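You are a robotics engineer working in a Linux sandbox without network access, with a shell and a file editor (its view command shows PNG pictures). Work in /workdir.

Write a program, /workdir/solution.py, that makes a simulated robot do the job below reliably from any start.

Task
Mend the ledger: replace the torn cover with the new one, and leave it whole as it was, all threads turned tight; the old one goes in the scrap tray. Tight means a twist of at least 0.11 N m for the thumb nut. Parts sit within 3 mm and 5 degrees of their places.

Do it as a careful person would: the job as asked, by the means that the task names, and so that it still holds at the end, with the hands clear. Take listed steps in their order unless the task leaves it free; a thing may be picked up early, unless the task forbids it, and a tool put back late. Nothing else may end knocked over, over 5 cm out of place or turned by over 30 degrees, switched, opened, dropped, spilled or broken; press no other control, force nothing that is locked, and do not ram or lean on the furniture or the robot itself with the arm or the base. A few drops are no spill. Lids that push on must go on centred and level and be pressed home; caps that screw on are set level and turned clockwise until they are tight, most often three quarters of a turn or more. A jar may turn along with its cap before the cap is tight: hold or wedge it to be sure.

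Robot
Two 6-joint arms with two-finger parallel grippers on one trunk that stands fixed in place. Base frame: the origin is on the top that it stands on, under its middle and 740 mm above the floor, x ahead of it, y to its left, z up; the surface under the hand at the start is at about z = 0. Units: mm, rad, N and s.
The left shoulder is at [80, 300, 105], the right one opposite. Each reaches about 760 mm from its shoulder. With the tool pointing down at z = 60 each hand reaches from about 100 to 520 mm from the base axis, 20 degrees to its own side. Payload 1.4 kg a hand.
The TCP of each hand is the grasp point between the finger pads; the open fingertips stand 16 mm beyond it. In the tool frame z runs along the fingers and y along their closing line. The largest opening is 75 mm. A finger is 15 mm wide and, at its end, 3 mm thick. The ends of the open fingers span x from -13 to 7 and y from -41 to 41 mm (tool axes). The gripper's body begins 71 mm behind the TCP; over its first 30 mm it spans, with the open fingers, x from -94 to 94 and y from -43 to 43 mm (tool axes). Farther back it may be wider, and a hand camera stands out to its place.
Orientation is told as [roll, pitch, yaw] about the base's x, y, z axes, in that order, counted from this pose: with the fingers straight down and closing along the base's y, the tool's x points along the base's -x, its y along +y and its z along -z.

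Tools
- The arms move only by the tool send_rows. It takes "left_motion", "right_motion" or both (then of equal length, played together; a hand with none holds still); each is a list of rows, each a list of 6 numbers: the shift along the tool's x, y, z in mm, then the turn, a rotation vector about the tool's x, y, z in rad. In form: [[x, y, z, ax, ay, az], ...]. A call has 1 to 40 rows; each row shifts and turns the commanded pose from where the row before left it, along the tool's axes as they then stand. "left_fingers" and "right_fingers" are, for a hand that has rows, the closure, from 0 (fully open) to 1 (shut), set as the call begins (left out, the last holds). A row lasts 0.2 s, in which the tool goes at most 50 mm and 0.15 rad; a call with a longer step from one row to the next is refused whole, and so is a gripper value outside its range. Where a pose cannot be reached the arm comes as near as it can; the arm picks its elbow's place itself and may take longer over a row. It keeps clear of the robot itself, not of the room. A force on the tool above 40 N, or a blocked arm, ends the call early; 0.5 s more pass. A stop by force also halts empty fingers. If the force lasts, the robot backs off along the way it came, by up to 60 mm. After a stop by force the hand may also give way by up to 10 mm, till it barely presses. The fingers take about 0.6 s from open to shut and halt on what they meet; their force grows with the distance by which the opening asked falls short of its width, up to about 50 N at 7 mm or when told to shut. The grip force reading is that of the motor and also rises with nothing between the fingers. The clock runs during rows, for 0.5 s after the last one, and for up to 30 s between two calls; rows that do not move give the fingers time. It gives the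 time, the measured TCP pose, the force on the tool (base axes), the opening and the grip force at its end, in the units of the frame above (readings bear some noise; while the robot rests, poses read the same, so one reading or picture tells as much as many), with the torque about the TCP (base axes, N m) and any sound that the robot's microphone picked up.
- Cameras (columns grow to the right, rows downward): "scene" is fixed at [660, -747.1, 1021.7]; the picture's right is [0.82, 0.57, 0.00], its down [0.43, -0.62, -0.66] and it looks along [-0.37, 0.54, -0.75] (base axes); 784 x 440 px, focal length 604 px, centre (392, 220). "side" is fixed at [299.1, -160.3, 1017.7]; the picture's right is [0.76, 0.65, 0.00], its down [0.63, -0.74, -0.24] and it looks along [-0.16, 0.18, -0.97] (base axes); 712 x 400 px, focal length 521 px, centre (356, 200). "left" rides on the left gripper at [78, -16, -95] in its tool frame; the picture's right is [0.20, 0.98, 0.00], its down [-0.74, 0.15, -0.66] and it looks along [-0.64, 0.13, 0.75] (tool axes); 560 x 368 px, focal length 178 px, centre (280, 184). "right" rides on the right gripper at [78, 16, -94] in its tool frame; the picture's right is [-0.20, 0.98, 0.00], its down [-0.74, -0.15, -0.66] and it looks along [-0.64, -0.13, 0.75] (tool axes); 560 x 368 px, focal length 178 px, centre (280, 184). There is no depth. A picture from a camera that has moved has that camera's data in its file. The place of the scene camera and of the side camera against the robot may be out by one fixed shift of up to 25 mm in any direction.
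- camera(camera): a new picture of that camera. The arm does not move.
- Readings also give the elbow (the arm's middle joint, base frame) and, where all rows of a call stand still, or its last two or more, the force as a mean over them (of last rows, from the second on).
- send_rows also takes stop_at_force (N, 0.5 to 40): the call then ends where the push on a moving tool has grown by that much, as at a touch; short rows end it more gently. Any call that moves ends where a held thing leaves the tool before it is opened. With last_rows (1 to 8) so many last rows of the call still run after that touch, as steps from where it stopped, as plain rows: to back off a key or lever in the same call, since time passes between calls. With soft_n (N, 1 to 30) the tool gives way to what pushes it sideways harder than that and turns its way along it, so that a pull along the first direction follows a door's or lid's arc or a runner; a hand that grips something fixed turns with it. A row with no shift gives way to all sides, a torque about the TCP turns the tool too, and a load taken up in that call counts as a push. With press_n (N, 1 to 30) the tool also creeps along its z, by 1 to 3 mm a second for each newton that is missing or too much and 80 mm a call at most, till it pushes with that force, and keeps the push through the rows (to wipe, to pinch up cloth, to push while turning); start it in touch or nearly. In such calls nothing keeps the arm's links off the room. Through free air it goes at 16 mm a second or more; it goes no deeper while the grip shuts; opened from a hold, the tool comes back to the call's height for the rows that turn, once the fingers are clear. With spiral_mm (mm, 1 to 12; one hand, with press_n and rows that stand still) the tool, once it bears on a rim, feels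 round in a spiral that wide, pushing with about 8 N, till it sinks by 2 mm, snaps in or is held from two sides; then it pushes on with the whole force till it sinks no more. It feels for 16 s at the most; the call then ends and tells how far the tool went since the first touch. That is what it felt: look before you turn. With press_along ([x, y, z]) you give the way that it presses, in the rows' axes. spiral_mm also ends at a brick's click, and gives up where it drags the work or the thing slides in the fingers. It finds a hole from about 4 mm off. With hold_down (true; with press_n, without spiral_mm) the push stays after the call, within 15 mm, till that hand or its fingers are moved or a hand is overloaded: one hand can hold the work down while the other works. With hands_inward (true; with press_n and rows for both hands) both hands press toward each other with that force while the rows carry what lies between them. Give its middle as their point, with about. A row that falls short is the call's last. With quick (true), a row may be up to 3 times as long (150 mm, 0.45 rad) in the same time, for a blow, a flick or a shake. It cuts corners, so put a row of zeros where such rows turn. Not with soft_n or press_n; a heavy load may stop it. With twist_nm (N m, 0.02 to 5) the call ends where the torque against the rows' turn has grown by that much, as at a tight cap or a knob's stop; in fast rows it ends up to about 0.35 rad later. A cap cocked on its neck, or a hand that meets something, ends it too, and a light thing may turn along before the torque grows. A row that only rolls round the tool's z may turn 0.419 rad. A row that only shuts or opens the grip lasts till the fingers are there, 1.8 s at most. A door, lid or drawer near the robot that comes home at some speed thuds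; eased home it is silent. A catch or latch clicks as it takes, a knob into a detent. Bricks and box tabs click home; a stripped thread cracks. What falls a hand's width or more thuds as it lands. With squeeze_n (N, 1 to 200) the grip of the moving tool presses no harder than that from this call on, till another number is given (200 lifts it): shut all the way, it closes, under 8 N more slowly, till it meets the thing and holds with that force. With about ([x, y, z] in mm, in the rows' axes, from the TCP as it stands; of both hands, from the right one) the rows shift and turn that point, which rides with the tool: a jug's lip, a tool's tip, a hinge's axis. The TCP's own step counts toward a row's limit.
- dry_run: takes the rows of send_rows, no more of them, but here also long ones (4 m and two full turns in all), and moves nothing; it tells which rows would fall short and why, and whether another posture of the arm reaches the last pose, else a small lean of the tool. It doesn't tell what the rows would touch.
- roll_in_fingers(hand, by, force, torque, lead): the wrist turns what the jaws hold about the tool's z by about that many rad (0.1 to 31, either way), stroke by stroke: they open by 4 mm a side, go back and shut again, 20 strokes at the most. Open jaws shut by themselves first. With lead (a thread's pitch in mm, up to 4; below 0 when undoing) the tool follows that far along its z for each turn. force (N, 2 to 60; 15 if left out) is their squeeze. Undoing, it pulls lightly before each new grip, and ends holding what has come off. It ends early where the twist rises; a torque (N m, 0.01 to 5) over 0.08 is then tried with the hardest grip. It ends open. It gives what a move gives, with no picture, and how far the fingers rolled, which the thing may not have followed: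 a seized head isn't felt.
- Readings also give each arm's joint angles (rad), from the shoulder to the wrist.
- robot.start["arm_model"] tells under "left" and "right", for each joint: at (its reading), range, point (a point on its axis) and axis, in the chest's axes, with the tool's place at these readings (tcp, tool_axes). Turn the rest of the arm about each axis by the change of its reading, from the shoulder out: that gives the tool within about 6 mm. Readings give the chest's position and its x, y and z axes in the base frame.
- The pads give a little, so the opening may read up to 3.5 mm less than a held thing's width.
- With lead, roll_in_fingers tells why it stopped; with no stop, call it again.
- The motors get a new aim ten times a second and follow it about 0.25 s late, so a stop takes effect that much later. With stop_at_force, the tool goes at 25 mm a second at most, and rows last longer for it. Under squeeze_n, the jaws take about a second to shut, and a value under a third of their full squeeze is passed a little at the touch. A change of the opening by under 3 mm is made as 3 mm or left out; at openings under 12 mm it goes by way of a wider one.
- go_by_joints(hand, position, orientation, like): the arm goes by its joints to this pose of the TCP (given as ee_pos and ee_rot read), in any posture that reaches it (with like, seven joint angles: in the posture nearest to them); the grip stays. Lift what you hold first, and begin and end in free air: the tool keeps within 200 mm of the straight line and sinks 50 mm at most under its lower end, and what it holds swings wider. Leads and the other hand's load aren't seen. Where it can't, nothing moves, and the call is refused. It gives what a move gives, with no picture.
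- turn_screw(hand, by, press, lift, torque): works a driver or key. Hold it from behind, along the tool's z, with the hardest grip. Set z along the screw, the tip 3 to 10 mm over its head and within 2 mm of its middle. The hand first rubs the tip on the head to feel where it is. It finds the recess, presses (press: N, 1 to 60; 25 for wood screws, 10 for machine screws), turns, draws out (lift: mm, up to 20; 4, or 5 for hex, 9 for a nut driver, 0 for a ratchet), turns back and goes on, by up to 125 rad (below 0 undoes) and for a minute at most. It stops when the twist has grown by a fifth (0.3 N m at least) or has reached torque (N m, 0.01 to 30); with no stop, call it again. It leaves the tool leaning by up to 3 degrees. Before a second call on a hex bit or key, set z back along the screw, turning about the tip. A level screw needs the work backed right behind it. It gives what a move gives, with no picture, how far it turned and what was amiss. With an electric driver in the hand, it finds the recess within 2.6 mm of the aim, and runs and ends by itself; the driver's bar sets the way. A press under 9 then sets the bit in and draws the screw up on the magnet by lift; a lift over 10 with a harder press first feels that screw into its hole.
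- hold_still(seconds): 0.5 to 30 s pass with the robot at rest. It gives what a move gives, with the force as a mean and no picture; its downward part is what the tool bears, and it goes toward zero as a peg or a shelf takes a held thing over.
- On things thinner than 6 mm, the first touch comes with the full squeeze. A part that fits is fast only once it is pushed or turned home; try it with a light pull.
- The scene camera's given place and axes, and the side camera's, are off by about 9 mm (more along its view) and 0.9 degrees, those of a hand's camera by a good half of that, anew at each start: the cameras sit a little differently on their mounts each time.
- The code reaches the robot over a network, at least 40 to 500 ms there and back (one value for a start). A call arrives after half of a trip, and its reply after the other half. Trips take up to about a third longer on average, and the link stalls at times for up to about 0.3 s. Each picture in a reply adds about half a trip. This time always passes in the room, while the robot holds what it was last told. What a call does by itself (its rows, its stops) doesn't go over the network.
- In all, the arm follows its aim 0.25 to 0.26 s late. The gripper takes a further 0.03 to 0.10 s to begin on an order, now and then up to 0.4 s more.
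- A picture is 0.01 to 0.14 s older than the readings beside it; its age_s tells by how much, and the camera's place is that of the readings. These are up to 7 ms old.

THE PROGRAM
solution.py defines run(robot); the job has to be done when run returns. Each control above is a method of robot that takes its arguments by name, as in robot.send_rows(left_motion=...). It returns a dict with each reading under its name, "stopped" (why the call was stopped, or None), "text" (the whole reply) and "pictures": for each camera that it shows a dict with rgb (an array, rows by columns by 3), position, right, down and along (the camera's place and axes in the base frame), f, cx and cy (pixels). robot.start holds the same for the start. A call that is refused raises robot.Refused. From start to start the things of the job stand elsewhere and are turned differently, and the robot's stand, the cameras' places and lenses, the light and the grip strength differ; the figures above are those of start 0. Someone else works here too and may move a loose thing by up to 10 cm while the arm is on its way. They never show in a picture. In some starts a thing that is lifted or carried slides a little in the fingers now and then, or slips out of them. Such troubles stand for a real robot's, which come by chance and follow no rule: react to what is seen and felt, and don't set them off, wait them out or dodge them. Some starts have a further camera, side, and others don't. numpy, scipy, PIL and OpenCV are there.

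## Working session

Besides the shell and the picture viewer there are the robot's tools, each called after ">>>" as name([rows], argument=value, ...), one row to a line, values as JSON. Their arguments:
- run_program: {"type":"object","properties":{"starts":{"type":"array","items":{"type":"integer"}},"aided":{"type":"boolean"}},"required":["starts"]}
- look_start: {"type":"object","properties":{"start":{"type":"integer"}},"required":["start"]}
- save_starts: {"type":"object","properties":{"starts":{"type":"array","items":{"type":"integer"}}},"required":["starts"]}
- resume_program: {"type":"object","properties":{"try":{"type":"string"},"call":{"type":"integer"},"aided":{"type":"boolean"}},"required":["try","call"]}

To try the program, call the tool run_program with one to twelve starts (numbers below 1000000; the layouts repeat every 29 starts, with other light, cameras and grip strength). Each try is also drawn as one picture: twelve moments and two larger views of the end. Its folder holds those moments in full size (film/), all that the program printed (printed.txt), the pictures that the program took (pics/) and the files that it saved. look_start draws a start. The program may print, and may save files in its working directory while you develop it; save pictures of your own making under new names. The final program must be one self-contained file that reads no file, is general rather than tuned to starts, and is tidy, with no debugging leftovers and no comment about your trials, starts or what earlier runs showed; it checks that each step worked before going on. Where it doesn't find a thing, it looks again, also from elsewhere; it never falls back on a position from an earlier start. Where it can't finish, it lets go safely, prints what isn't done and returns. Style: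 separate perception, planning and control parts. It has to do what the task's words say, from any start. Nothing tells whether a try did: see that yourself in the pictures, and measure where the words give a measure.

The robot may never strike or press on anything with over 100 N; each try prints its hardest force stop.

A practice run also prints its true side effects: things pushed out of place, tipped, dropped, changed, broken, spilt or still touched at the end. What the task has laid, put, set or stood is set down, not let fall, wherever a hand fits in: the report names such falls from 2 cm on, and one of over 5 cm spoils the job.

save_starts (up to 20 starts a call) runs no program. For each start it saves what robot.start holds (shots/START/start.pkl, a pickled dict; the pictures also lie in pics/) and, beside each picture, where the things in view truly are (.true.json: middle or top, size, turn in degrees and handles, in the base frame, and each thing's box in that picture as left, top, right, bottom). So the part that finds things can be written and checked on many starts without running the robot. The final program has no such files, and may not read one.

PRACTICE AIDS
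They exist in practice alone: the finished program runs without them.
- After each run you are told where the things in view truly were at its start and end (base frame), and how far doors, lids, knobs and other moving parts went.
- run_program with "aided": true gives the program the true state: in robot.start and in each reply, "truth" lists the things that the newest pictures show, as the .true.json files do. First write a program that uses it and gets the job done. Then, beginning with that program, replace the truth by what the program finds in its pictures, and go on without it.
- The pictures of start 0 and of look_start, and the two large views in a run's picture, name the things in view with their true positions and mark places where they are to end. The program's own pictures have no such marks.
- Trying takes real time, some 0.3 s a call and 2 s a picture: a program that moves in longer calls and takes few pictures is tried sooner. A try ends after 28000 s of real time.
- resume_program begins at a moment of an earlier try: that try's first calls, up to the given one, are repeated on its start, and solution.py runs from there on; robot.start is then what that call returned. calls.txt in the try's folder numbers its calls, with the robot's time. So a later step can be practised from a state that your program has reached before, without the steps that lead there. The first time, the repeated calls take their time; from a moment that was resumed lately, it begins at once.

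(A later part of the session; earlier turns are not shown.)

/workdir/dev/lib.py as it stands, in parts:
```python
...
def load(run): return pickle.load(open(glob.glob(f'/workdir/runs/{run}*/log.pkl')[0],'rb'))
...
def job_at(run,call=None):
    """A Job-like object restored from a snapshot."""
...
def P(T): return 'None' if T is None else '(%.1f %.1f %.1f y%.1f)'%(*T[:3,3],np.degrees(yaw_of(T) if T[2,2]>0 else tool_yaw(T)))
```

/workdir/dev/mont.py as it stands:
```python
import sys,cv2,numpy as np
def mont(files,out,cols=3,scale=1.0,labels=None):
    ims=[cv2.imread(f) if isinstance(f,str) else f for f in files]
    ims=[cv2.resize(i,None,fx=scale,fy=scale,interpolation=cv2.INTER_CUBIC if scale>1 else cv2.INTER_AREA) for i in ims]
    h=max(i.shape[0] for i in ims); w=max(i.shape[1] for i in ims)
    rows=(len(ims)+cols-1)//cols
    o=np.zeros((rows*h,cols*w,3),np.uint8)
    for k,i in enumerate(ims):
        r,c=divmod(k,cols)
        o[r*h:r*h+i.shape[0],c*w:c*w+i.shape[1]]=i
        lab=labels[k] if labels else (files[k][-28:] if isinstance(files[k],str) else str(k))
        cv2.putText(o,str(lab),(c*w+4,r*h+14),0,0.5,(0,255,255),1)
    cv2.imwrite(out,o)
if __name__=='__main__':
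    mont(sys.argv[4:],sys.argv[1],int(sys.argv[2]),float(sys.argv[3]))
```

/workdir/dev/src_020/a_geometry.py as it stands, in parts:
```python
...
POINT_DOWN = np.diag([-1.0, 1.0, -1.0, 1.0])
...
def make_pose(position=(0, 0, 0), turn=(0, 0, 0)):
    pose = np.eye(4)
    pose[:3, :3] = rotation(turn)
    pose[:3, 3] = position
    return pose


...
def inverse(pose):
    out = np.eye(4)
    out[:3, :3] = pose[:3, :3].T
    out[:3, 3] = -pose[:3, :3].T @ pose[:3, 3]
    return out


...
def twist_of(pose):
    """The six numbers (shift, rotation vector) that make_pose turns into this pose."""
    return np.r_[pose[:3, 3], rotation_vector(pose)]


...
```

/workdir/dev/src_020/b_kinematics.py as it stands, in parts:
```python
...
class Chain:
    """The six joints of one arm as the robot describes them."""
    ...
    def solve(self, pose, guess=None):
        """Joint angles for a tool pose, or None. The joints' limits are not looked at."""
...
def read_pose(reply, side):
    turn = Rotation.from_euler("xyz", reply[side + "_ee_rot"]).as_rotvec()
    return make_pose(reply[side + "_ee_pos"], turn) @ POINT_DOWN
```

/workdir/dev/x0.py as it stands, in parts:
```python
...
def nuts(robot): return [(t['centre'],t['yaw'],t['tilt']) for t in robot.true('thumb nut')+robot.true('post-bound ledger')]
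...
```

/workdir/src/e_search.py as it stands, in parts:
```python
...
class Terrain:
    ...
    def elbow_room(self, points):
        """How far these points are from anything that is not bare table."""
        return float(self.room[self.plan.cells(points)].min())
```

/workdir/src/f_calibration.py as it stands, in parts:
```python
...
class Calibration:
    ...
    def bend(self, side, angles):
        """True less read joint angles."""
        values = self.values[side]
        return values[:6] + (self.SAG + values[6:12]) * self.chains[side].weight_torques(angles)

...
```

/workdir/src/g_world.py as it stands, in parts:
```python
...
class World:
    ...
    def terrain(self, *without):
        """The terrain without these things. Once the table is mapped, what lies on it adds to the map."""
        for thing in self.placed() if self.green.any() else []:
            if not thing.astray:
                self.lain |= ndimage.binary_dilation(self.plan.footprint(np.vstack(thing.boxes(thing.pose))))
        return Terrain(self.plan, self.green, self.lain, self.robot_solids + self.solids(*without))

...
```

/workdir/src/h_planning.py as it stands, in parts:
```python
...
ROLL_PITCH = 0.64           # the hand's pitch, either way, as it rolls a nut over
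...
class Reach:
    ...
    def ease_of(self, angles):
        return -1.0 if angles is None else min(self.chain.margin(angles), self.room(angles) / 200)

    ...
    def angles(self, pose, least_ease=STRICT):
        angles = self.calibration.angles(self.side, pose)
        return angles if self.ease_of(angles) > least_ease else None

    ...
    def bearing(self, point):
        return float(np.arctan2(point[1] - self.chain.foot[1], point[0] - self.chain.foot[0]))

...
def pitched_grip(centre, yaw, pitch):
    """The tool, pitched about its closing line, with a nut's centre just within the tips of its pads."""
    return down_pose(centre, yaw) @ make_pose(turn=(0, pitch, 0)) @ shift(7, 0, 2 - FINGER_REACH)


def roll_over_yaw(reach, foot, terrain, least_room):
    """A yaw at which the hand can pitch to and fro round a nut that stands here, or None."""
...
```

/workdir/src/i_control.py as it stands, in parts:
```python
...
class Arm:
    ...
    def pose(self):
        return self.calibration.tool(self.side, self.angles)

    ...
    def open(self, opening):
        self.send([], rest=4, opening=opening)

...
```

```bash
cd /workdir; grep -n -E "STEP|!!|roll_over|NUT" runs/026_start6/trace.txt | cut -c1-150 | tail -32; cd dev; python3 - <<'E'
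from lib import *
L=load('026_start6');j=job_at('026_start6',170)
for i in (1,2,3,21,24,25,51):
    n,k,r=L[i]
    if n=='camera': continue
    q=np.array(r['left_joint angles'])[Chain.JOINTS]
    print(i,n,r['left_ee_pos'],r['left_ee_rot'],q,[l for l in r['text'].split('\n') if not l.startswith(('left_','right_','chest','time'))],r['time'])
w=j.world;nut=w.nuts[1];print(P(nut.pose),nut.astray,nut.is_upright)
for r in j.reaches:
    print(roll_over_yaw(r,nut.pose[:3,3],w.terrain(nut),1),roll_over_yaw(r,np.array([440,90,0.]),w.terrain(nut),6),w.terrain(nut).elbow_room(nut.pose[:3,3]))
E
```

```text
1:  0 STEP recover_nut at call 148
15: 10 NUT <454 87 3 y-179 t179> <394 129 0 y147 t0>
33: 22 STEP recover_nut at call 170
51: 36 NUT <452 88 0 y-134 t180> <394 129 0 y147 t0>
70: 49 STEP recover_nut at call 197
85: 60 NUT <450 86 0 y-100 t179> <394 129 0 y147 t0>
101: 70 STEP recover_nut at call 218
115: 80 NUT <453 88 0 y-65 t179> <394 129 0 y147 t0>
131: 90 STEP recover_nut at call 238
148:103 NUT <452 88 0 y-30 t180> <394 129 0 y147 t0>
156:108 !! trouble the thumb nut slipped from the left hand
160:110 STEP recover_nut at call 258
174:119 !! trouble the thumb nut is not where it was
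178:121 STEP recover_nut at call 269
197:135 NUT <449 86 1 y-5 t180> <394 129 0 y147 t0>
214:146 STEP recover_nut at call 294
232:160 NUT <453 89 0 y30 t180> <394 129 0 y147 t0>
249:171 STEP recover_nut at call 319
264:182 NUT <451 87 2 y65 t180> <394 129 0 y147 t0>
280:192 STEP recover_nut at call 340
282:192 == roll_over t=721 left thumb nut
296:204 NUT <455 89 0 y100 t180> <394 129 0 y147 t0>
302:209 NUT <452 87 -5 y153 t90> <394 129 0 y147 t0>
307:213 NUT <454 86 -4 y154 t90> <394 129 0 y147 t0>
313:218 NUT <454 88 0 y-148 t0> <394 129 0 y147 t0>
316:220 STEP scrap_torn_cover at call 368
1 go_by_joints [457.2, 77.1, 82.3] [-0.056, -0.071, 0.122] [0.46 0.88 0.73 1.45 1.56 0.58] [] 464.2
2 send_rows [462.2, 74.1, 75.6] [-0.007, -0.114, -0.479] [0.51 0.93 0.65 1.44 1.57 0.03] ["left joints allow a turn about the tool's z of: [2.094, -2.094]"] 466.9
3 send_rows [449.9, 81.4, 44.0] [-0.005, -0.044, -0.482] [0.51 0.91 0.82 1.36 1.57 0.02] ["left joints allow a turn about the tool's z of: [2.094, -2.094]"] 468.6
21 send_rows [454.9, 80.6, 89.9] [-0.049, -0.079, 0.129] [0.45 0.85 0.74 1.46 1.57 0.58] ["left joints allow a turn about the tool's z of: [2.793, -1.396]"] 491.7
24 send_rows [458.4, 77.3, 76.5] [-0.007, -0.101, -0.478] [0.51 0.92 0.68 1.45 1.57 0.03] ["left joints allow a turn about the tool's z of: [2.094, -2.094]"] 495.6
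25 send_rows [448.7, 82.4, 42.1] [-0.005, -0.042, -0.478] [0.51 0.91 0.84 1.35 1.57 0.03] ["left joints allow a turn about the tool's z of: [2.094, -2.094]"] 497.2
51 send_rows [465.2, 72.3, 83.0] [-0.009, -0.141, -0.478] [0.51 0.92 0.64 1.44 1.57 0.03] ["left joints allow a turn about the tool's z of: [2.094, -2.094]"] 531.3
(439.3 89.7 0.0 y5.6) False False
None -2.1048613716591262 60.20797289396148
None None 60.20797289396148
```

```bash
cd /workdir/dev; python3 - <<'E'
from lib import *
j=job_at('026_start6',170);r=j.reaches[0];w=j.world;c=j.calibration
print(c.bend('left',np.array([0.51,0.93,0.65,1.44,1.57,0.03])).round(3),np.sqrt(np.diag(c.covariance['left']))[:6].round(3))
for foot in (w.nuts[1].pose[:3,3],np.array([440,90,0.])):
  for roll in (1.6,-1.6):
    yaw=r.bearing(foot)+roll
    for p in np.linspace(ROLL_PITCH,-ROLL_PITCH,5):
        T=pitched_grip(foot+(0,0,6.5),yaw,p);q=c.angles('left',T);print(roll,round(p,2),q,'%.2f'%r.ease_of(q))
# largest joint 5 reading vs bend for all runs
runs,LS=pickle.load(open('/tmp/ls.pkl','rb'))
for run,L in zip(runs,LS):
    jj=job_at(run)
    print(run,[('%.3f'%max(x[2][h+'_joint angles'][4] for x in L if h+'_joint angles' in x[2]),'%.3f'%jj.calibration.bend(h,np.array([0,0.2,1.5,1.45,1.57,0]))[3]) for h in('left','right')])
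E
```

```text
[-0.01  0.02  0.01  0.04 -0.   -0.03] [0.02 0.   0.01 0.01 0.   0.  ]
1.6 0.64 [0.2  0.89 1.2  1.21 0.96 1.25] 0.32
1.6 0.32 [0.3  0.75 1.28 1.12 1.25 1.41] 0.42
1.6 0.0 [0.42 0.69 1.31 1.09 1.57 1.54] 0.44
1.6 -0.32 [0.56 0.69 1.28 1.14 1.89 1.68] 0.38
1.6 -0.64 [0.69 0.78 1.2  1.26 2.19 1.85] 0.21
-1.6 0.64 [ 0.82  0.88  1.2   1.21  2.18 -1.21] 0.33
-1.6 0.32 [ 0.72  0.75  1.28  1.12  1.88 -1.36] 0.42
-1.6 0.0 [ 0.59  0.68  1.31  1.09  1.57 -1.49] 0.44
-1.6 -0.32 [ 0.46  0.69  1.28  1.14  1.25 -1.63] 0.40
-1.6 -0.64 [ 0.33  0.78  1.2   1.26  0.94 -1.8 ] 0.26
1.6 0.64 [0.2  0.89 1.19 1.22 0.96 1.25] 0.32
1.6 0.32 [0.3  0.75 1.28 1.12 1.25 1.41] 0.42
1.6 0.0 [0.42 0.69 1.3  1.1  1.57 1.54] 0.44
1.6 -0.32 [0.56 0.7  1.28 1.14 1.89 1.68] 0.38
1.6 -0.64 [0.68 0.78 1.2  1.26 2.19 1.85] 0.21
-1.6 0.64 [ 0.82  0.88  1.2   1.21  2.18 -1.21] 0.32
-1.6 0.32 [ 0.72  0.75  1.28  1.12  1.88 -1.36] 0.42
-1.6 0.0 [ 0.59  0.69  1.3   1.1   1.57 -1.49] 0.44
-1.6 -0.32 [ 0.46  0.7   1.28  1.14  1.25 -1.63] 0.40
-1.6 -0.64 [ 0.33  0.79  1.19  1.26  0.94 -1.8 ] 0.26
023_start0 [('1.541', '-0.067'), ('1.496', '-0.051')]
023_start9 [('1.475', '0.087'), ('1.494', '-0.012')]
023_start7 [('1.520', '-0.022'), ('1.496', '0.008')]
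023_start1 [('1.482', '0.074'), ('1.487', '-0.012')]
023_start8 [('1.492', '-0.017'), ('1.497', '0.067')]
023_start2 [('1.496', '0.031'), ('1.491', '0.030')]
023_start11 [('1.515', '-0.044'), ('1.485', '-0.045')]
023_start6 [('1.499', '0.044'), ('1.494', '0.031')]
023_start12 [('1.504', '0.038'), ('1.494', '-0.081')]
023_start26 [('1.496', '0.053'), ('1.491', '-0.033')]
023_start27 [('1.491', '-0.035'), ('1.489', '0.068')]
023_start18 [('1.485', '0.032'), ('1.487', '-0.039')]
```

```bash
cd /workdir/dev; cat > q9.py <<'E'
from lib import *
runs,LS=pickle.load(open('/tmp/ls.pkl','rb'))
out=[]
for run,L in zip(runs,LS):
  for h in('left','right'):
    ch=Chain(L[0][2],h);cmd=read_pose(L[0][2],h);ok=True
    for i,(n,k,r) in enumerate(L):
        if n=='go_by_joints' and k['hand']==h:
            cmd=np.eye(4);cmd[:3,:3]=Rotation.from_euler('xyz',k['orientation']).as_matrix();cmd[:3,3]=k['position'];cmd=cmd@POINT_DOWN;ok=True;continue
        if n!='send_rows' or h+'_motion' not in k: continue
        for row in np.array(k[h+'_motion']): cmd=cmd@make_pose(row[:3].round(1),row[3:])
        if r['stopped']: cmd=read_pose(r,h);ok=False;continue
        q=np.array(r[h+'_joint angles'])[Chain.JOINTS];qc=ch.solve(cmd,q)
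        if ok and qc is not None and qc[3]>1.44: out.append((run[4:],h[0],i,qc,q-qc,twist_of(inverse(cmd)@read_pose(r,h))[:3]))
out.sort(key=lambda o:-np.linalg.norm(o[5]))
for o in out[:25]: print(*o)
a=np.array([(o[3][3],o[4][3],np.linalg.norm(o[5])) for o in out])
for lo in np.arange(1.44,1.56,.01):
    m=(a[:,0]>=lo)&(a[:,0]<lo+.01)
    if m.any(): print('%.2f'%lo,m.sum(),np.percentile(a[m,1],[0,50,100]).round(3).tolist(),np.percentile(a[m,2],[50,100]))
E
python3 q9.py
```

```text
start6 l 358 [0.51 0.93 0.65 1.51 1.57 0.02] [ 0.    0.01 -0.   -0.07  0.   -0.  ] [-16.72  -2.19   5.71]
start6 l 363 [0.51 0.94 0.61 1.49 1.57 0.02] [ 0.    0.   -0.01 -0.06  0.   -0.  ] [-16.97  -1.     0.14]
start6 l 362 [0.51 0.94 0.64 1.52 1.57 0.02] [ 0.   -0.02  0.04 -0.08 -0.    0.  ] [-13.43  -0.84   1.25]
start9 l 1 [-0.    0.29  1.36  1.49  1.57  0.  ] [ 0.    0.01 -0.01 -0.03 -0.    0.  ] [-9.74 -0.38  2.26]
start12 r 193 [0.87 0.72 1.05 1.44 1.55 1.5 ] [ 0.    0.03 -0.01  0.    0.   -0.  ] [0.63 1.99 8.34]
start12 r 194 [0.87 0.72 1.04 1.44 1.55 1.5 ] [ 0.    0.02 -0.   -0.    0.    0.  ] [0.45 1.04 8.06]
start1 r 394 [ 1.09  0.45  1.21  1.47  1.54 -0.07] [-0.   -0.03  0.03 -0.   -0.   -0.01] [ 6.88 -0.68 -3.67]
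start1 r 392 [ 1.09  0.45  1.21  1.47  1.54 -0.07] [-0.   -0.03  0.03 -0.   -0.   -0.01] [ 6.88 -0.68 -3.57]
start12 r 258 [0.87 0.72 1.04 1.45 1.57 1.5 ] [ 0.    0.02 -0.01 -0.    0.    0.01] [1.53 1.82 7.2 ]
start12 r 257 [0.87 0.73 1.04 1.44 1.57 1.5 ] [ 0.    0.02 -0.01 -0.   -0.    0.01] [2.32 2.69 6.63]
start9 l 3 [0.6  0.29 1.36 1.49 1.57 0.  ] [-0.    0.    0.   -0.03  0.    0.  ] [-6.88  0.69  2.29]
start1 l 1 [0.   0.29 1.36 1.49 1.57 0.  ] [ 0.    0.01 -0.   -0.02 -0.    0.  ] [-6.47 -1.87  2.37]
start8 r 500 [1.14 0.54 1.08 1.46 1.57 0.02] [ 0.01 -0.03  0.05 -0.02 -0.01 -0.  ] [5.87 3.2  1.78]
start8 r 502 [1.14 0.54 1.08 1.46 1.57 0.02] [ 0.01 -0.03  0.05 -0.02 -0.01 -0.  ] [5.78 3.24 1.79]
start12 r 227 [0.88 0.73 1.03 1.45 1.56 1.5 ] [-0.    0.01  0.   -0.01  0.    0.  ] [0.03 2.38 6.13]
start12 r 228 [0.88 0.73 1.03 1.45 1.56 1.5 ] [-0.    0.02 -0.01 -0.    0.    0.  ] [-0.66  1.98  5.86]
start12 r 229 [0.88 0.73 1.04 1.45 1.56 1.5 ] [-0.    0.02 -0.01  0.    0.    0.  ] [-0.76  1.56  5.77]
start12 r 259 [0.87 0.73 1.03 1.45 1.56 1.5 ] [ 0.    0.02 -0.01  0.    0.    0.  ] [0.59 1.26 5.69]
start12 r 226 [0.87 0.74 1.03 1.46 1.56 1.5 ] [ 0.    0.01  0.   -0.01 -0.    0.  ] [0.59 2.48 5.11]
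start12 r 256 [0.87 0.74 1.04 1.44 1.57 1.5 ] [ 0.01  0.02 -0.01  0.   -0.    0.  ] [3.14 2.45 3.85]
start12 r 195 [0.87 0.73 1.03 1.45 1.55 1.5 ] [ 0.    0.01  0.   -0.01 -0.    0.  ] [0.11 1.73 5.26]
start1 l 3 [ 0.6   0.29  1.36  1.49  1.57 -0.  ] [-0.    0.01 -0.   -0.02 -0.    0.01] [-4.9  -0.06  2.53]
start9 l 27 [0.79 0.49 1.08 1.47 1.55 0.5 ] [-0.   -0.01  0.   -0.02 -0.    0.  ] [-4.94 -1.48 -0.07]
start12 r 251 [0.88 0.75 0.98 1.49 1.57 1.5 ] [-0.    0.01  0.   -0.01 -0.    0.  ] [-0.24  1.49  4.17]
start12 r 340 [0.88 0.72 0.99 1.48 1.55 1.5 ] [-0.    0.02 -0.01  0.01  0.   -0.  ] [-1.03  0.28  4.27]
1.44 45 [-0.016, 0.0, 0.008] [2.34 8.6 ]
1.45 50 [-0.022, -0.002, 0.008] [1.81 6.92]
1.46 78 [-0.025, -0.001, 0.01] [1.84 7.83]
1.47 29 [-0.007, -0.002, 0.008] [1.97 4.19]
1.48 45 [-0.021, -0.001, 0.008] [1.53 4.43]
1.49 59 [-0.062, -0.003, 0.006] [ 2.37 17.  ]
1.50 7 [-0.069, -0.01, -0.0] [ 2.65 17.81]
1.51 2 [-0.001, 0.0, 0.001] [2.42 2.64]
1.52 2 [-0.079, -0.042, -0.005] [ 7.26 13.51]
1.53 3 [-0.0, 0.005, 0.009] [2.03 2.28]
```

```bash
cd /workdir; wc -l src/*.py; ls runs | tail -30; cat dev/mk.sh; cat dev/res.py
```

```text
   104 src/a_geometry.py
    87 src/b_kinematics.py
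   215 src/c_things.py
   218 src/d_edges.py
   106 src/e_search.py
   127 src/f_calibration.py
   196 src/g_world.py
   358 src/h_planning.py
   309 src/i_control.py
   504 src/j_task.py
  2224 total
019_start6
020_start0
020_start1
020_start10
020_start18
020_start2
020_start26
020_start27
020_start3
020_start5
020_start6
020_start7
020_start8
021_start2
022_start2
023_start0
023_start1
023_start11
023_start12
023_start18
023_start2
023_start26
023_start27
023_start6
023_start7
023_start8
023_start9
024_start12
025_start12
026_start6
#!/bin/bash
cd /workdir; cat src/*.py "$@" > solution.py; python3 -m py_compile solution.py
RESUME=('023_start6', 148)
```

```bash
cd /workdir; cat src/j_task.py
```

```text
# =====================================================================================
# The job
# =====================================================================================

class Hands:
    """The two arms with their cameras: going somewhere, finding a thing, carrying it."""

    def __init__(self, robot):
        self.robot = robot
        chains = {side: Chain(robot.start, side) for side in ("left", "right")}
        self.calibration = Calibration(robot.start, chains)
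        self.world = World(self.calibration)
        self.arms = {side: Arm(robot, side, self.world) for side in chains}
        self.reaches = [arm.reach for arm in self.arms.values()]
        self.is_surveyed = False
        self.practised = set()

    def survey(self):
        """Maps the table, finds the big things, and learns from them where the hands truly are."""
        world, views = self.world, []
        for side in self.arms:
            fingers = fit_outline(fingers_outline(side), Picture(self.robot.start["pictures"][side]),
                                  inverse(self.calibration.mount(side)), (4.5, 2.7, 4.5) + (0.005,) * 3)
            if fingers.share > 0.6:
                self.calibration.add(side, None, fingers)
        for arm in self.arms.values():
            for pose in survey_poses(arm.reach):
                self.travel(arm, pose)
                views.append(arm.view())
                for cover in (world.torn, world.new):
                    world.sight(views[-1], cover)
            self.park(arm)
        for view in views:
            world.note_table(view)
            if view.side == "left" or world.tray.pose is None:
                world.sight(view, world.tray)
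        for thing in (world.torn, world.new, world.tray):
            if thing.pose is None:
                self.find(thing)
        self.is_surveyed = True

    def use(self, side):
        """The arm of this side, once the other one is out of its way."""
        for arm in self.arms.values():
            if arm.side != side:
                self.park(arm)
        return self.arms[side]

    def park(self, arm):
        if not arm.is_parked:
            self.travel(arm, arm.reach.home)
            arm.is_parked = True

    def rise(self, arm, z=HOVER):
        angles = highest_over(arm.reach, arm.pose, z) if arm.pose[2, 3] < z - 6 else None
        if angles is not None:
            arm.glide([self.calibration.tool(arm.side, angles)], stride=10)

    def travel(self, arm, goal, opening=None):
        self.rise(arm)
        if arm.was_stopped and arm.pose[2, 3] > 65:
            arm.reset_command()
        poses = route(arm.reach, arm.angles, goal, self.world.terrain(), max(arm.opening, opening or 0))
        if poses is None:
            raise Trouble(f"the {arm.side} hand has no clear way to {goal[:3, 3].round()}")
        arm.trim = np.zeros(6)
        arm.glide(poses, stride=35, opening=opening)

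    def look(self, arm, thing):
        view = arm.view()
        is_seen = self.world.sight(view, thing)
        self.world.note_table(view)
        return is_seen

    def inspect(self, thing, point, sides=None, views=1):
        """Goes to look at a place till the thing has been seen so many times."""
        seen = 0
        nearest = min(self.reaches, key=lambda reach: np.linalg.norm(reach.chain.foot - point))
        for side in sides or [nearest.side]:
            arm = self.use(side)
            for tries, pose in enumerate(viewing_poses(arm.reach, point, self.world.terrain())):
                try:
                    self.travel(arm, pose)
                except Trouble:
                    continue
                seen += self.look(arm, thing)
                if seen >= views or tries - seen >= 1:
                    break
        return seen > 0

    def find(self, thing):
        """Looks where the thing was, then where the fixed cameras show its colour, then everywhere."""
        if thing.pose is not None and self.inspect(thing, thing.pose[:3, 3]):
            return
        for arm in self.arms.values():
            self.park(arm)
        for camera in self.robot.start["pictures"].keys() & {"scene", "side"}:
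            picture = Picture(self.robot.camera(camera=camera)["pictures"][camera])
            for place in rough_places(picture, thing, thing.level, count=3):
                if self.world.terrain().is_open(place[:3, 3]) and self.inspect(thing, place[:3, 3]):
                    return
        for side in self.arms:
            arm = self.use(side)
            for pose in survey_poses(arm.reach):
                self.travel(arm, pose)
                if self.look(arm, thing):
                    self.inspect(thing, thing.pose[:3, 3])
                    return
        raise Trouble(f"the {thing.name} is nowhere to be seen")

    def practise(self, side, cover):
        """Before an arm first touches anything, it looks at a cover from several sides."""
        if side not in self.practised:
            if not self.inspect(cover, apply(cover.pose, (30, 0, 0)), [side], views=5):
                self.find(cover)
            self.practised.add(side)

    def close_in(self, arm, thing, grip_for, opening):
        """Brings the open fingers round a thing, looking on the way whether it is still there."""
        def check(leeway):
            aim = grip_for()
            if not self.look(arm, thing) or distance(aim, grip_for()) > leeway:
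                raise Trouble(f"the {thing.name} is not where it was")
            return distance(aim, grip_for())

        self.travel(arm, hover_over(arm.reach, grip_for()), opening)
        if arm.pose[2, 3] > grip_for()[2, 3] + 34:
            arm.glide([shift(z=26) @ grip_for()], stride=12)
        if check(25) > 3:
            arm.glide([shift(z=22) @ grip_for()], stride=10)
        arm.glide([shift(z=7) @ grip_for()], stride=6)
        check(4)
        arm.settle(shift(z=3.5) @ grip_for(), 1.0, 4)
        arm.follow([grip_for()], stride=2, rest=1)
        if arm.pose[2, 3] > grip_for()[2, 3] + 2:
            arm.feel(shift(z=-2) @ grip_for(), 4)

    def pick(self, arm, thing, grip_for, opening, squeeze):
        self.close_in(arm, thing, grip_for, opening)
        if not arm.shut(squeeze):
            raise Trouble(f"the fingers did not close on the {thing.name}")
        if thing in self.world.nuts:
            thing.pose = flat_pose(*thing.pose[:3, 3], tool_yaw(arm.pose))
        hold = inverse(arm.pose) @ thing.pose
        if thing in self.world.nuts:
            hold[1, 3] = 0
        elif not thing.astray:
            thing.refuge = thing.pose @ shift(-26 if thing.on_ledger else 0)
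        arm.take(thing, hold)

    def carry(self, arm, goal):
        """Lifts the held thing and takes it low over the table to above the goal."""
        def path():
            for least_ease in (Reach.STRICT, Reach.LENIENT, 2 * Reach.LENIENT):
                poses = carry_path(arm.reach, arm.held, arm.hold, start, goal, terrain, least_ease)
                if poses is not None:
                    return poses
            raise Trouble(f"there is no way to carry the {arm.held.name}")

        start, terrain = arm.pose @ arm.hold, self.world.terrain()
        start = flattened(start, start[2, 3])
        arm.trim = np.zeros(6)
        arm.glide([shift(z=3) @ path()[0]], stride=4)
        arm.check_hold()
        poses = path()
        arm.settle(poses[0], 2.5, 2)
        arm.glide(poses, stride=20)
        return arm.check_hold()

    def approach(self, arm, target, place_for):
        """Carries the held thing to a place by its target, and finds the target anew from there."""
        for _ in range(3):
            before = target.pose
            if not self.world.sight(self.carry(arm, place_for()), target, arm.held not in self.world.nuts):
                break
            if distance(before, target.pose) < 20:
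                return
        raise Trouble(f"the {target.name} is not where it was")

    def set_down(self, arm, goal, opening):
        """Lowers the held thing till it bears on what is at the goal's height, and leaves it there."""
        tool = goal @ inverse(arm.hold)
        if arm.pose[2, 3] > tool[2, 3] + 16 and arm.feel(shift(z=8) @ tool, 9, stride=5):
            raise Trouble(f"something is in the way of the {arm.held.name}")
        arm.settle(shift(z=6) @ tool, 2.0, 3)
        for _ in range(2):
            arm.feel(shift(z=-5) @ tool, 4)
            if arm.pose[2, 3] < tool[2, 3] + 2:
                break
        thing = arm.let_go()
        thing.level = goal[2, 3]
        thing.pose = flattened(thing.pose, thing.level)
        arm.open(opening)
        self.rise(arm)
        if not self.look(arm, thing):
            thing.astray = True
            raise Trouble(f"the {thing.name} does not lie as it was put")

    def put_aside(self, arm, taker=None):
        """Puts a held cover back, or a held nut where the taker's hand can get it or roll it over."""
        def suits(foot):
            if thing.is_upright:
                return next(nut_grips((taker or arm).reach, foot, terrain, 0.12), None) is not None
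            return any(roll_over_yaw(reach, foot, terrain, 6) is not None for reach in self.reaches)

        world, thing, terrain = self.world, arm.held, self.world.terrain()
        goal = thing.refuge
        if thing in world.nuts:
            goal = nut_rest(arm.reach, thing, arm.hold, arm.pose @ arm.hold, terrain, world.new.pose[:2, 3], suits)
        if goal is None:
            raise Trouble(f"there is no room for the {thing.name}")
        self.carry(arm, goal)
        self.set_down(arm, goal, 42)

    def clear_hands(self):
        """Leaves both hands empty, open and lifted; what one holds is first set down."""
        for arm in self.arms.values():
            if arm.held is not None:
                try:
                    self.put_aside(arm)
                except Trouble as trouble:
                    print(trouble)
            if arm.held is not None:
                arm.feel(shift(z=-(arm.pose @ arm.hold)[2, 3] - 4) @ arm.pose, 6)
                arm.let_go(astray=True)
            if not arm.is_parked:
                arm.open(max(42, arm.opening))
                self.rise(arm)
        for thing in self.world.placed():
            if thing.astray:
                self.world.note_fall(thing)


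class Job(Hands):
    """Mending the ledger. Each step starts from what is known now, so it can be tried again."""

    def __init__(self, robot):
        super().__init__(robot)
        self.tight, self.crossed = set(), set()     # posts
        self.is_checked = False

    def turner_at(self, post):
        sweep = plan_sweep(self.reaches, self.world.cover, post, self.world.terrain())
        if sweep is None:
            raise Trouble("no hand has room to turn the nut")
        if sweep.side not in self.practised:
            self.practise(sweep.side, self.world.cover)
            return self.turner_at(post)
        return NutTurner(self.use(sweep.side), post, sweep)

    def reach_round_nut(self, post):
        """Puts the open fingers round the nut on this post."""
        turner = self.turner_at(post)
        self.close_in(turner.arm, self.world.cover, lambda: turner.grip(turner.sweep.view), NUT_OPENING)
        turner.arm.trim = np.zeros(6)
        if turner.look() is None and not turner.arm.shut(turner.SQUEEZE):
            nut = self.world.nuts[post]
            nut.pose, nut.astray = shift(*self.world.post_place(post)), True
            self.world.note_nut(post, None)
            raise Trouble("the nut is not on its post")
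        return turner

    def take_nut_off(self, post):
        turner = self.reach_round_nut(post)
        turner.undo()
        self.crossed.discard(post)
        self.put_aside(turner.arm)

    def pick_nut(self, nut, arms):
        """Picks a loose nut up with the first of these arms that can; gives that arm."""
        terrain = self.world.terrain(nut)
        for least_ease, arm in itertools.product((0.05, Reach.LENIENT), arms):
            for grip in nut_grips(arm.reach, nut.pose[:3, 3], terrain, least_ease):
                if can_get_to(arm.reach, grip, self.world.terrain()):
                    self.practise(arm.side, self.world.new)
                    self.pick(self.use(arm.side), nut, lambda: down_pose(
                        nut.pose[:3, 3] + (0, 0, NUT_GRIP), tool_yaw(grip)), NUT_OPENING, 30)
                    return arm
        raise Trouble("no hand can take the thumb nut")

    def recover_nut(self, post):
        """Takes a nut that has fallen to a good place on the table, and turns it the right way up."""
        world, nut = self.world, self.world.nuts[post]
        if nut.is_upright and np.linalg.norm(nut.pose[:2, 3] - world.post_place(post)[:2]) < 6:
            nut.pose, nut.astray = None, False
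            return world.note_nut(post, NUT_FREE)
        for arm in [] if nut.astray else self.arms.values():
            yaw = roll_over_yaw(arm.reach, nut.pose[:3, 3], world.terrain(nut), 1)
            if yaw is not None:
                self.practise(arm.side, world.new)
                return self.roll_over(self.use(arm.side), nut, yaw)
        self.put_aside(self.pick_nut(nut, self.arms.values()))

    def roll_over(self, arm, nut, yaw):
        """Tips a nut onto its side and then onto its other face, and keeps it between the fingers meanwhile."""
        def poses(ahead, height, *pitches):
            centre = nut.pose[:3, 3] + height * np.eye(3)[2] - ahead * heading(yaw)
            return [pitched_grip(centre, yaw, pitch) for pitch in np.linspace(pitches[0], pitches[-1], 10)]

        self.close_in(arm, nut, lambda: pitched_grip(nut.pose[:3, 3] + (0, 0, NUT_HEIGHT / 2), yaw, ROLL_PITCH),
                      NUT_OPENING)
        nut.astray = True
        for is_first in (True, False):
            if not arm.shut(20):
                raise Trouble("the fingers did not close on the thumb nut")
            arm.glide(poses(0, 20, ROLL_PITCH, -ROLL_PITCH), stride=5)
            lowered = poses(0, 13.6 if is_first else 10, -ROLL_PITCH)[0]
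            arm.settle(shift(z=2) @ lowered, 1.2, 4)
            arm.feel(shift(z=-2) @ lowered, 3)
            arm.open(30)
            if is_first:
                arm.trim = np.zeros(6)
                arm.glide(poses(4.5, 15, -ROLL_PITCH, ROLL_PITCH), stride=5)
                arm.settle(poses(4.5, NUT_RADIUS, ROLL_PITCH)[0], 1.0, 4)
        arm.glide(poses(4.5, 45, -ROLL_PITCH, 0), stride=8, opening=NUT_OPENING)
        nut.astray = False
        if not self.look(arm, nut):
            nut.astray = True
        if nut.astray or not nut.is_upright:
            raise Trouble("the thumb nut did not roll over")

    def bring_cover(self, cover, goals):
        """Picks the cover up with a hand that can take it to one of the goals; gives that arm and move.

        If need be, the other hand first sets it down within this one's reach.
        """
        for _ in range(5):
            move = plan_cover_move(self.reaches, cover, goals, self.world.terrain(cover))
            if move is None:
                raise Trouble(f"no hand can bring the {cover.name} to its place")
            if move.side not in self.practised:
                self.practise(move.side, cover)
                continue
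            arm = self.use(move.side)
            self.pick(arm, cover, lambda: cover.pose @ move.grip, 46, 45)
            dress_cover(cover)
            if move.is_last:
                return arm, move
            self.carry(arm, move.goal)
            self.set_down(arm, move.goal, 40)
        raise Trouble(f"the {cover.name} gets no nearer to its place")

    def scrap_torn_cover(self):
        world = self.world

        def goals():
            return [world.tray.pose @ flat_pose(0, 0, TRAY_FLOOR, turn) @ shift(x=-4) for turn in (0, np.pi)]

        def goal():
            return min(goals(), key=lambda goal: abs(wrap(yaw_of(goal) - yaw_of(move.goal))))

        self.find(world.tray)
        arm, move = self.bring_cover(world.torn, goals())
        self.approach(arm, world.tray, lambda: peek_pose(arm.held, goal(), move.grip, world.terrain()))
        arm.glide([flattened(goal(), TRAY_HEIGHT + CLEARANCE) @ inverse(arm.hold)], stride=12)
        self.set_down(arm, goal(), 36)
        if not world.is_scrapped():
            raise Trouble("the torn cover does not lie in the tray")

    def fit_new_cover(self):
        world, cover = self.world, self.world.new

        def goal():
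            return flattened(world.ledger.pose, PAGES_HEIGHT)

        self.find(world.ledger)
        arm, move = self.bring_cover(cover, [goal()])
        for _ in range(3):
            self.approach(arm, world.ledger, lambda: peek_pose(arm.held, goal(), move.grip, world.terrain()))
            if self.seat_cover(arm):
                break
        else:
            raise Trouble("the new cover does not go onto the posts")
        arm.let_go().pose = goal()
        world.note_on_ledger(cover)
        arm.open(40)
        self.rise(arm)
        if not (self.look(arm, cover) or self.inspect(cover, cover.pose[:3, 3], [arm.side])):
            dress_cover(cover)
            cover.astray = True
            raise Trouble("the new cover does not lie flat on the pages")

    def seat_cover(self, arm):
        """Lowers the held cover and rubs it home over the posts and their ledges; tells whether it got there."""
        def tool_at(z, x=0.0, y=0.0, turn=0.0):
            return (flattened(self.world.ledger.pose, z) @ flat_pose(BAR_MIDDLE + x, y, 0, turn)
                    @ shift(-BAR_MIDDLE) @ inverse(hold))

        hold = arm.hold
        arm.glide([tool_at(POST_HEIGHT + 10), tool_at(POST_HEIGHT + 6)], stride=8)
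        arm.check_hold()
        hold, centre = arm.hold, np.zeros(3)
        arm.settle(tool_at(POST_HEIGHT + 3), 0.5, 8)
        arm.follow([tool_at(POST_HEIGHT - 10)], stride=1.5, rest=1)
        for count in range(12):
            cover = inverse(self.world.ledger.pose) @ arm.pose @ arm.hold
            holes = apply(cover, POSTS)
            if holes[:, 2].max() > POST_HEIGHT - 2.5:
                if count >= 5:
                    break
                centre -= 0.7 * np.r_[(holes - POSTS).mean(0)[:2], yaw_of(cover)]
            is_home = holes[:, 2].max() < PAGES_HEIGHT + 2.5
            strokes = centre + rubbing_strokes(count) * (0.4 if is_home else 1.0)
            arm.follow([tool_at(holes[:, 2].mean() - 11, *stroke) for stroke in strokes], stride=2.8, rest=1)
            if is_home:
                return True
            arm.check_hold()
        return False

    def put_nut_on(self, post):
        world, turner = self.world, self.turner_at(post)
        arm, sweep = turner.arm, turner.sweep
        picker = self.pick_nut(world.nuts[post], sorted(self.arms.values(), key=lambda other: other is not arm))
        if picker is not arm:
            return self.put_aside(picker, taker=arm)
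        for _ in range(3):
            self.approach(arm, world.new,
                          lambda: flat_pose(*world.post_place(post)[:2], POST_HEIGHT + 16, sweep.view))
            if turner.start_thread():
                return self.tighten_nut(post, turner)
        raise Trouble("the nut does not take on its thread")

    def tighten_nut(self, post, turner=None):
        turner = turner or self.reach_round_nut(post)
        is_seated = turner.tighten()
        (self.tight if is_seated else self.crossed).add(post)
        self.rise(turner.arm)
        if not is_seated:
            raise Trouble("the nut has jammed above its seat")

    def check_work(self):
        for thing in (self.world.tray, self.world.torn, self.world.new):
            self.find(thing)
        self.is_checked = self.world.is_scrapped()

    def next_step(self):
        """The step that is due, its arguments and the things that it relies on; None at the end."""
        world = self.world
        if not self.is_surveyed:
            return self.survey, (), []
        for post, nut in enumerate(world.nuts):
            if nut.astray or not nut.is_upright:
                return self.recover_nut, (post,), [nut]
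        for post, height in enumerate(world.nut_heights):
            if height is not None and (world.torn.on_ledger or post in self.crossed):
                return self.take_nut_off, (post,), [world.cover]
        if not world.is_scrapped():
            return self.scrap_torn_cover, (), [world.torn]
        if not world.new.on_ledger:
            return self.fit_new_cover, (), [world.new]
        for post, height in enumerate(world.nut_heights):
            if height is None:
                return self.put_nut_on, (post,), [world.new, world.nuts[post]]
            if post not in self.tight:
                return self.tighten_nut, (post,), [world.new]
        return None if self.is_checked else (self.check_work, (), [])

    def left_undone(self):
        world = self.world
        parts = (("the torn cover is not in the scrap tray", world.is_scrapped()),
                 ("the new cover is not on the ledger", world.new.on_ledger),
                 ("the thumb nuts are not both tight on the new cover", len(self.tight) == len(POSTS)))
        return [part for part, is_done in parts if not is_done]

    def mend(self):
        """Does step after step. After a trouble it clears the hands and finds the things anew."""
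        failures, is_in_doubt = Counter(), False
        while max(failures.values(), default=0) < 7:
            name = "clear_hands"
            try:
                if is_in_doubt:
                    self.clear_hands()
                if self.next_step() is None:
                    break
                step, arguments, things = self.next_step()
                name = step.__name__, arguments
                for thing in things if is_in_doubt else []:
                    self.find(thing)
                is_in_doubt = False
                step(*arguments)
            except Trouble as trouble:
                print(trouble)
                failures[name] += 1
                is_in_doubt = True

    def finish(self):
        try:
            self.clear_hands()
            for arm in self.arms.values():
                self.park(arm)
        except Trouble as trouble:
            print(trouble)
        undone = self.left_undone()
        print("Not done: " + "; ".join(undone) if undone else "The ledger is mended.")


def run(robot):
    job = Job(robot)
    try:
        job.mend()
    finally:
        job.finish()
```

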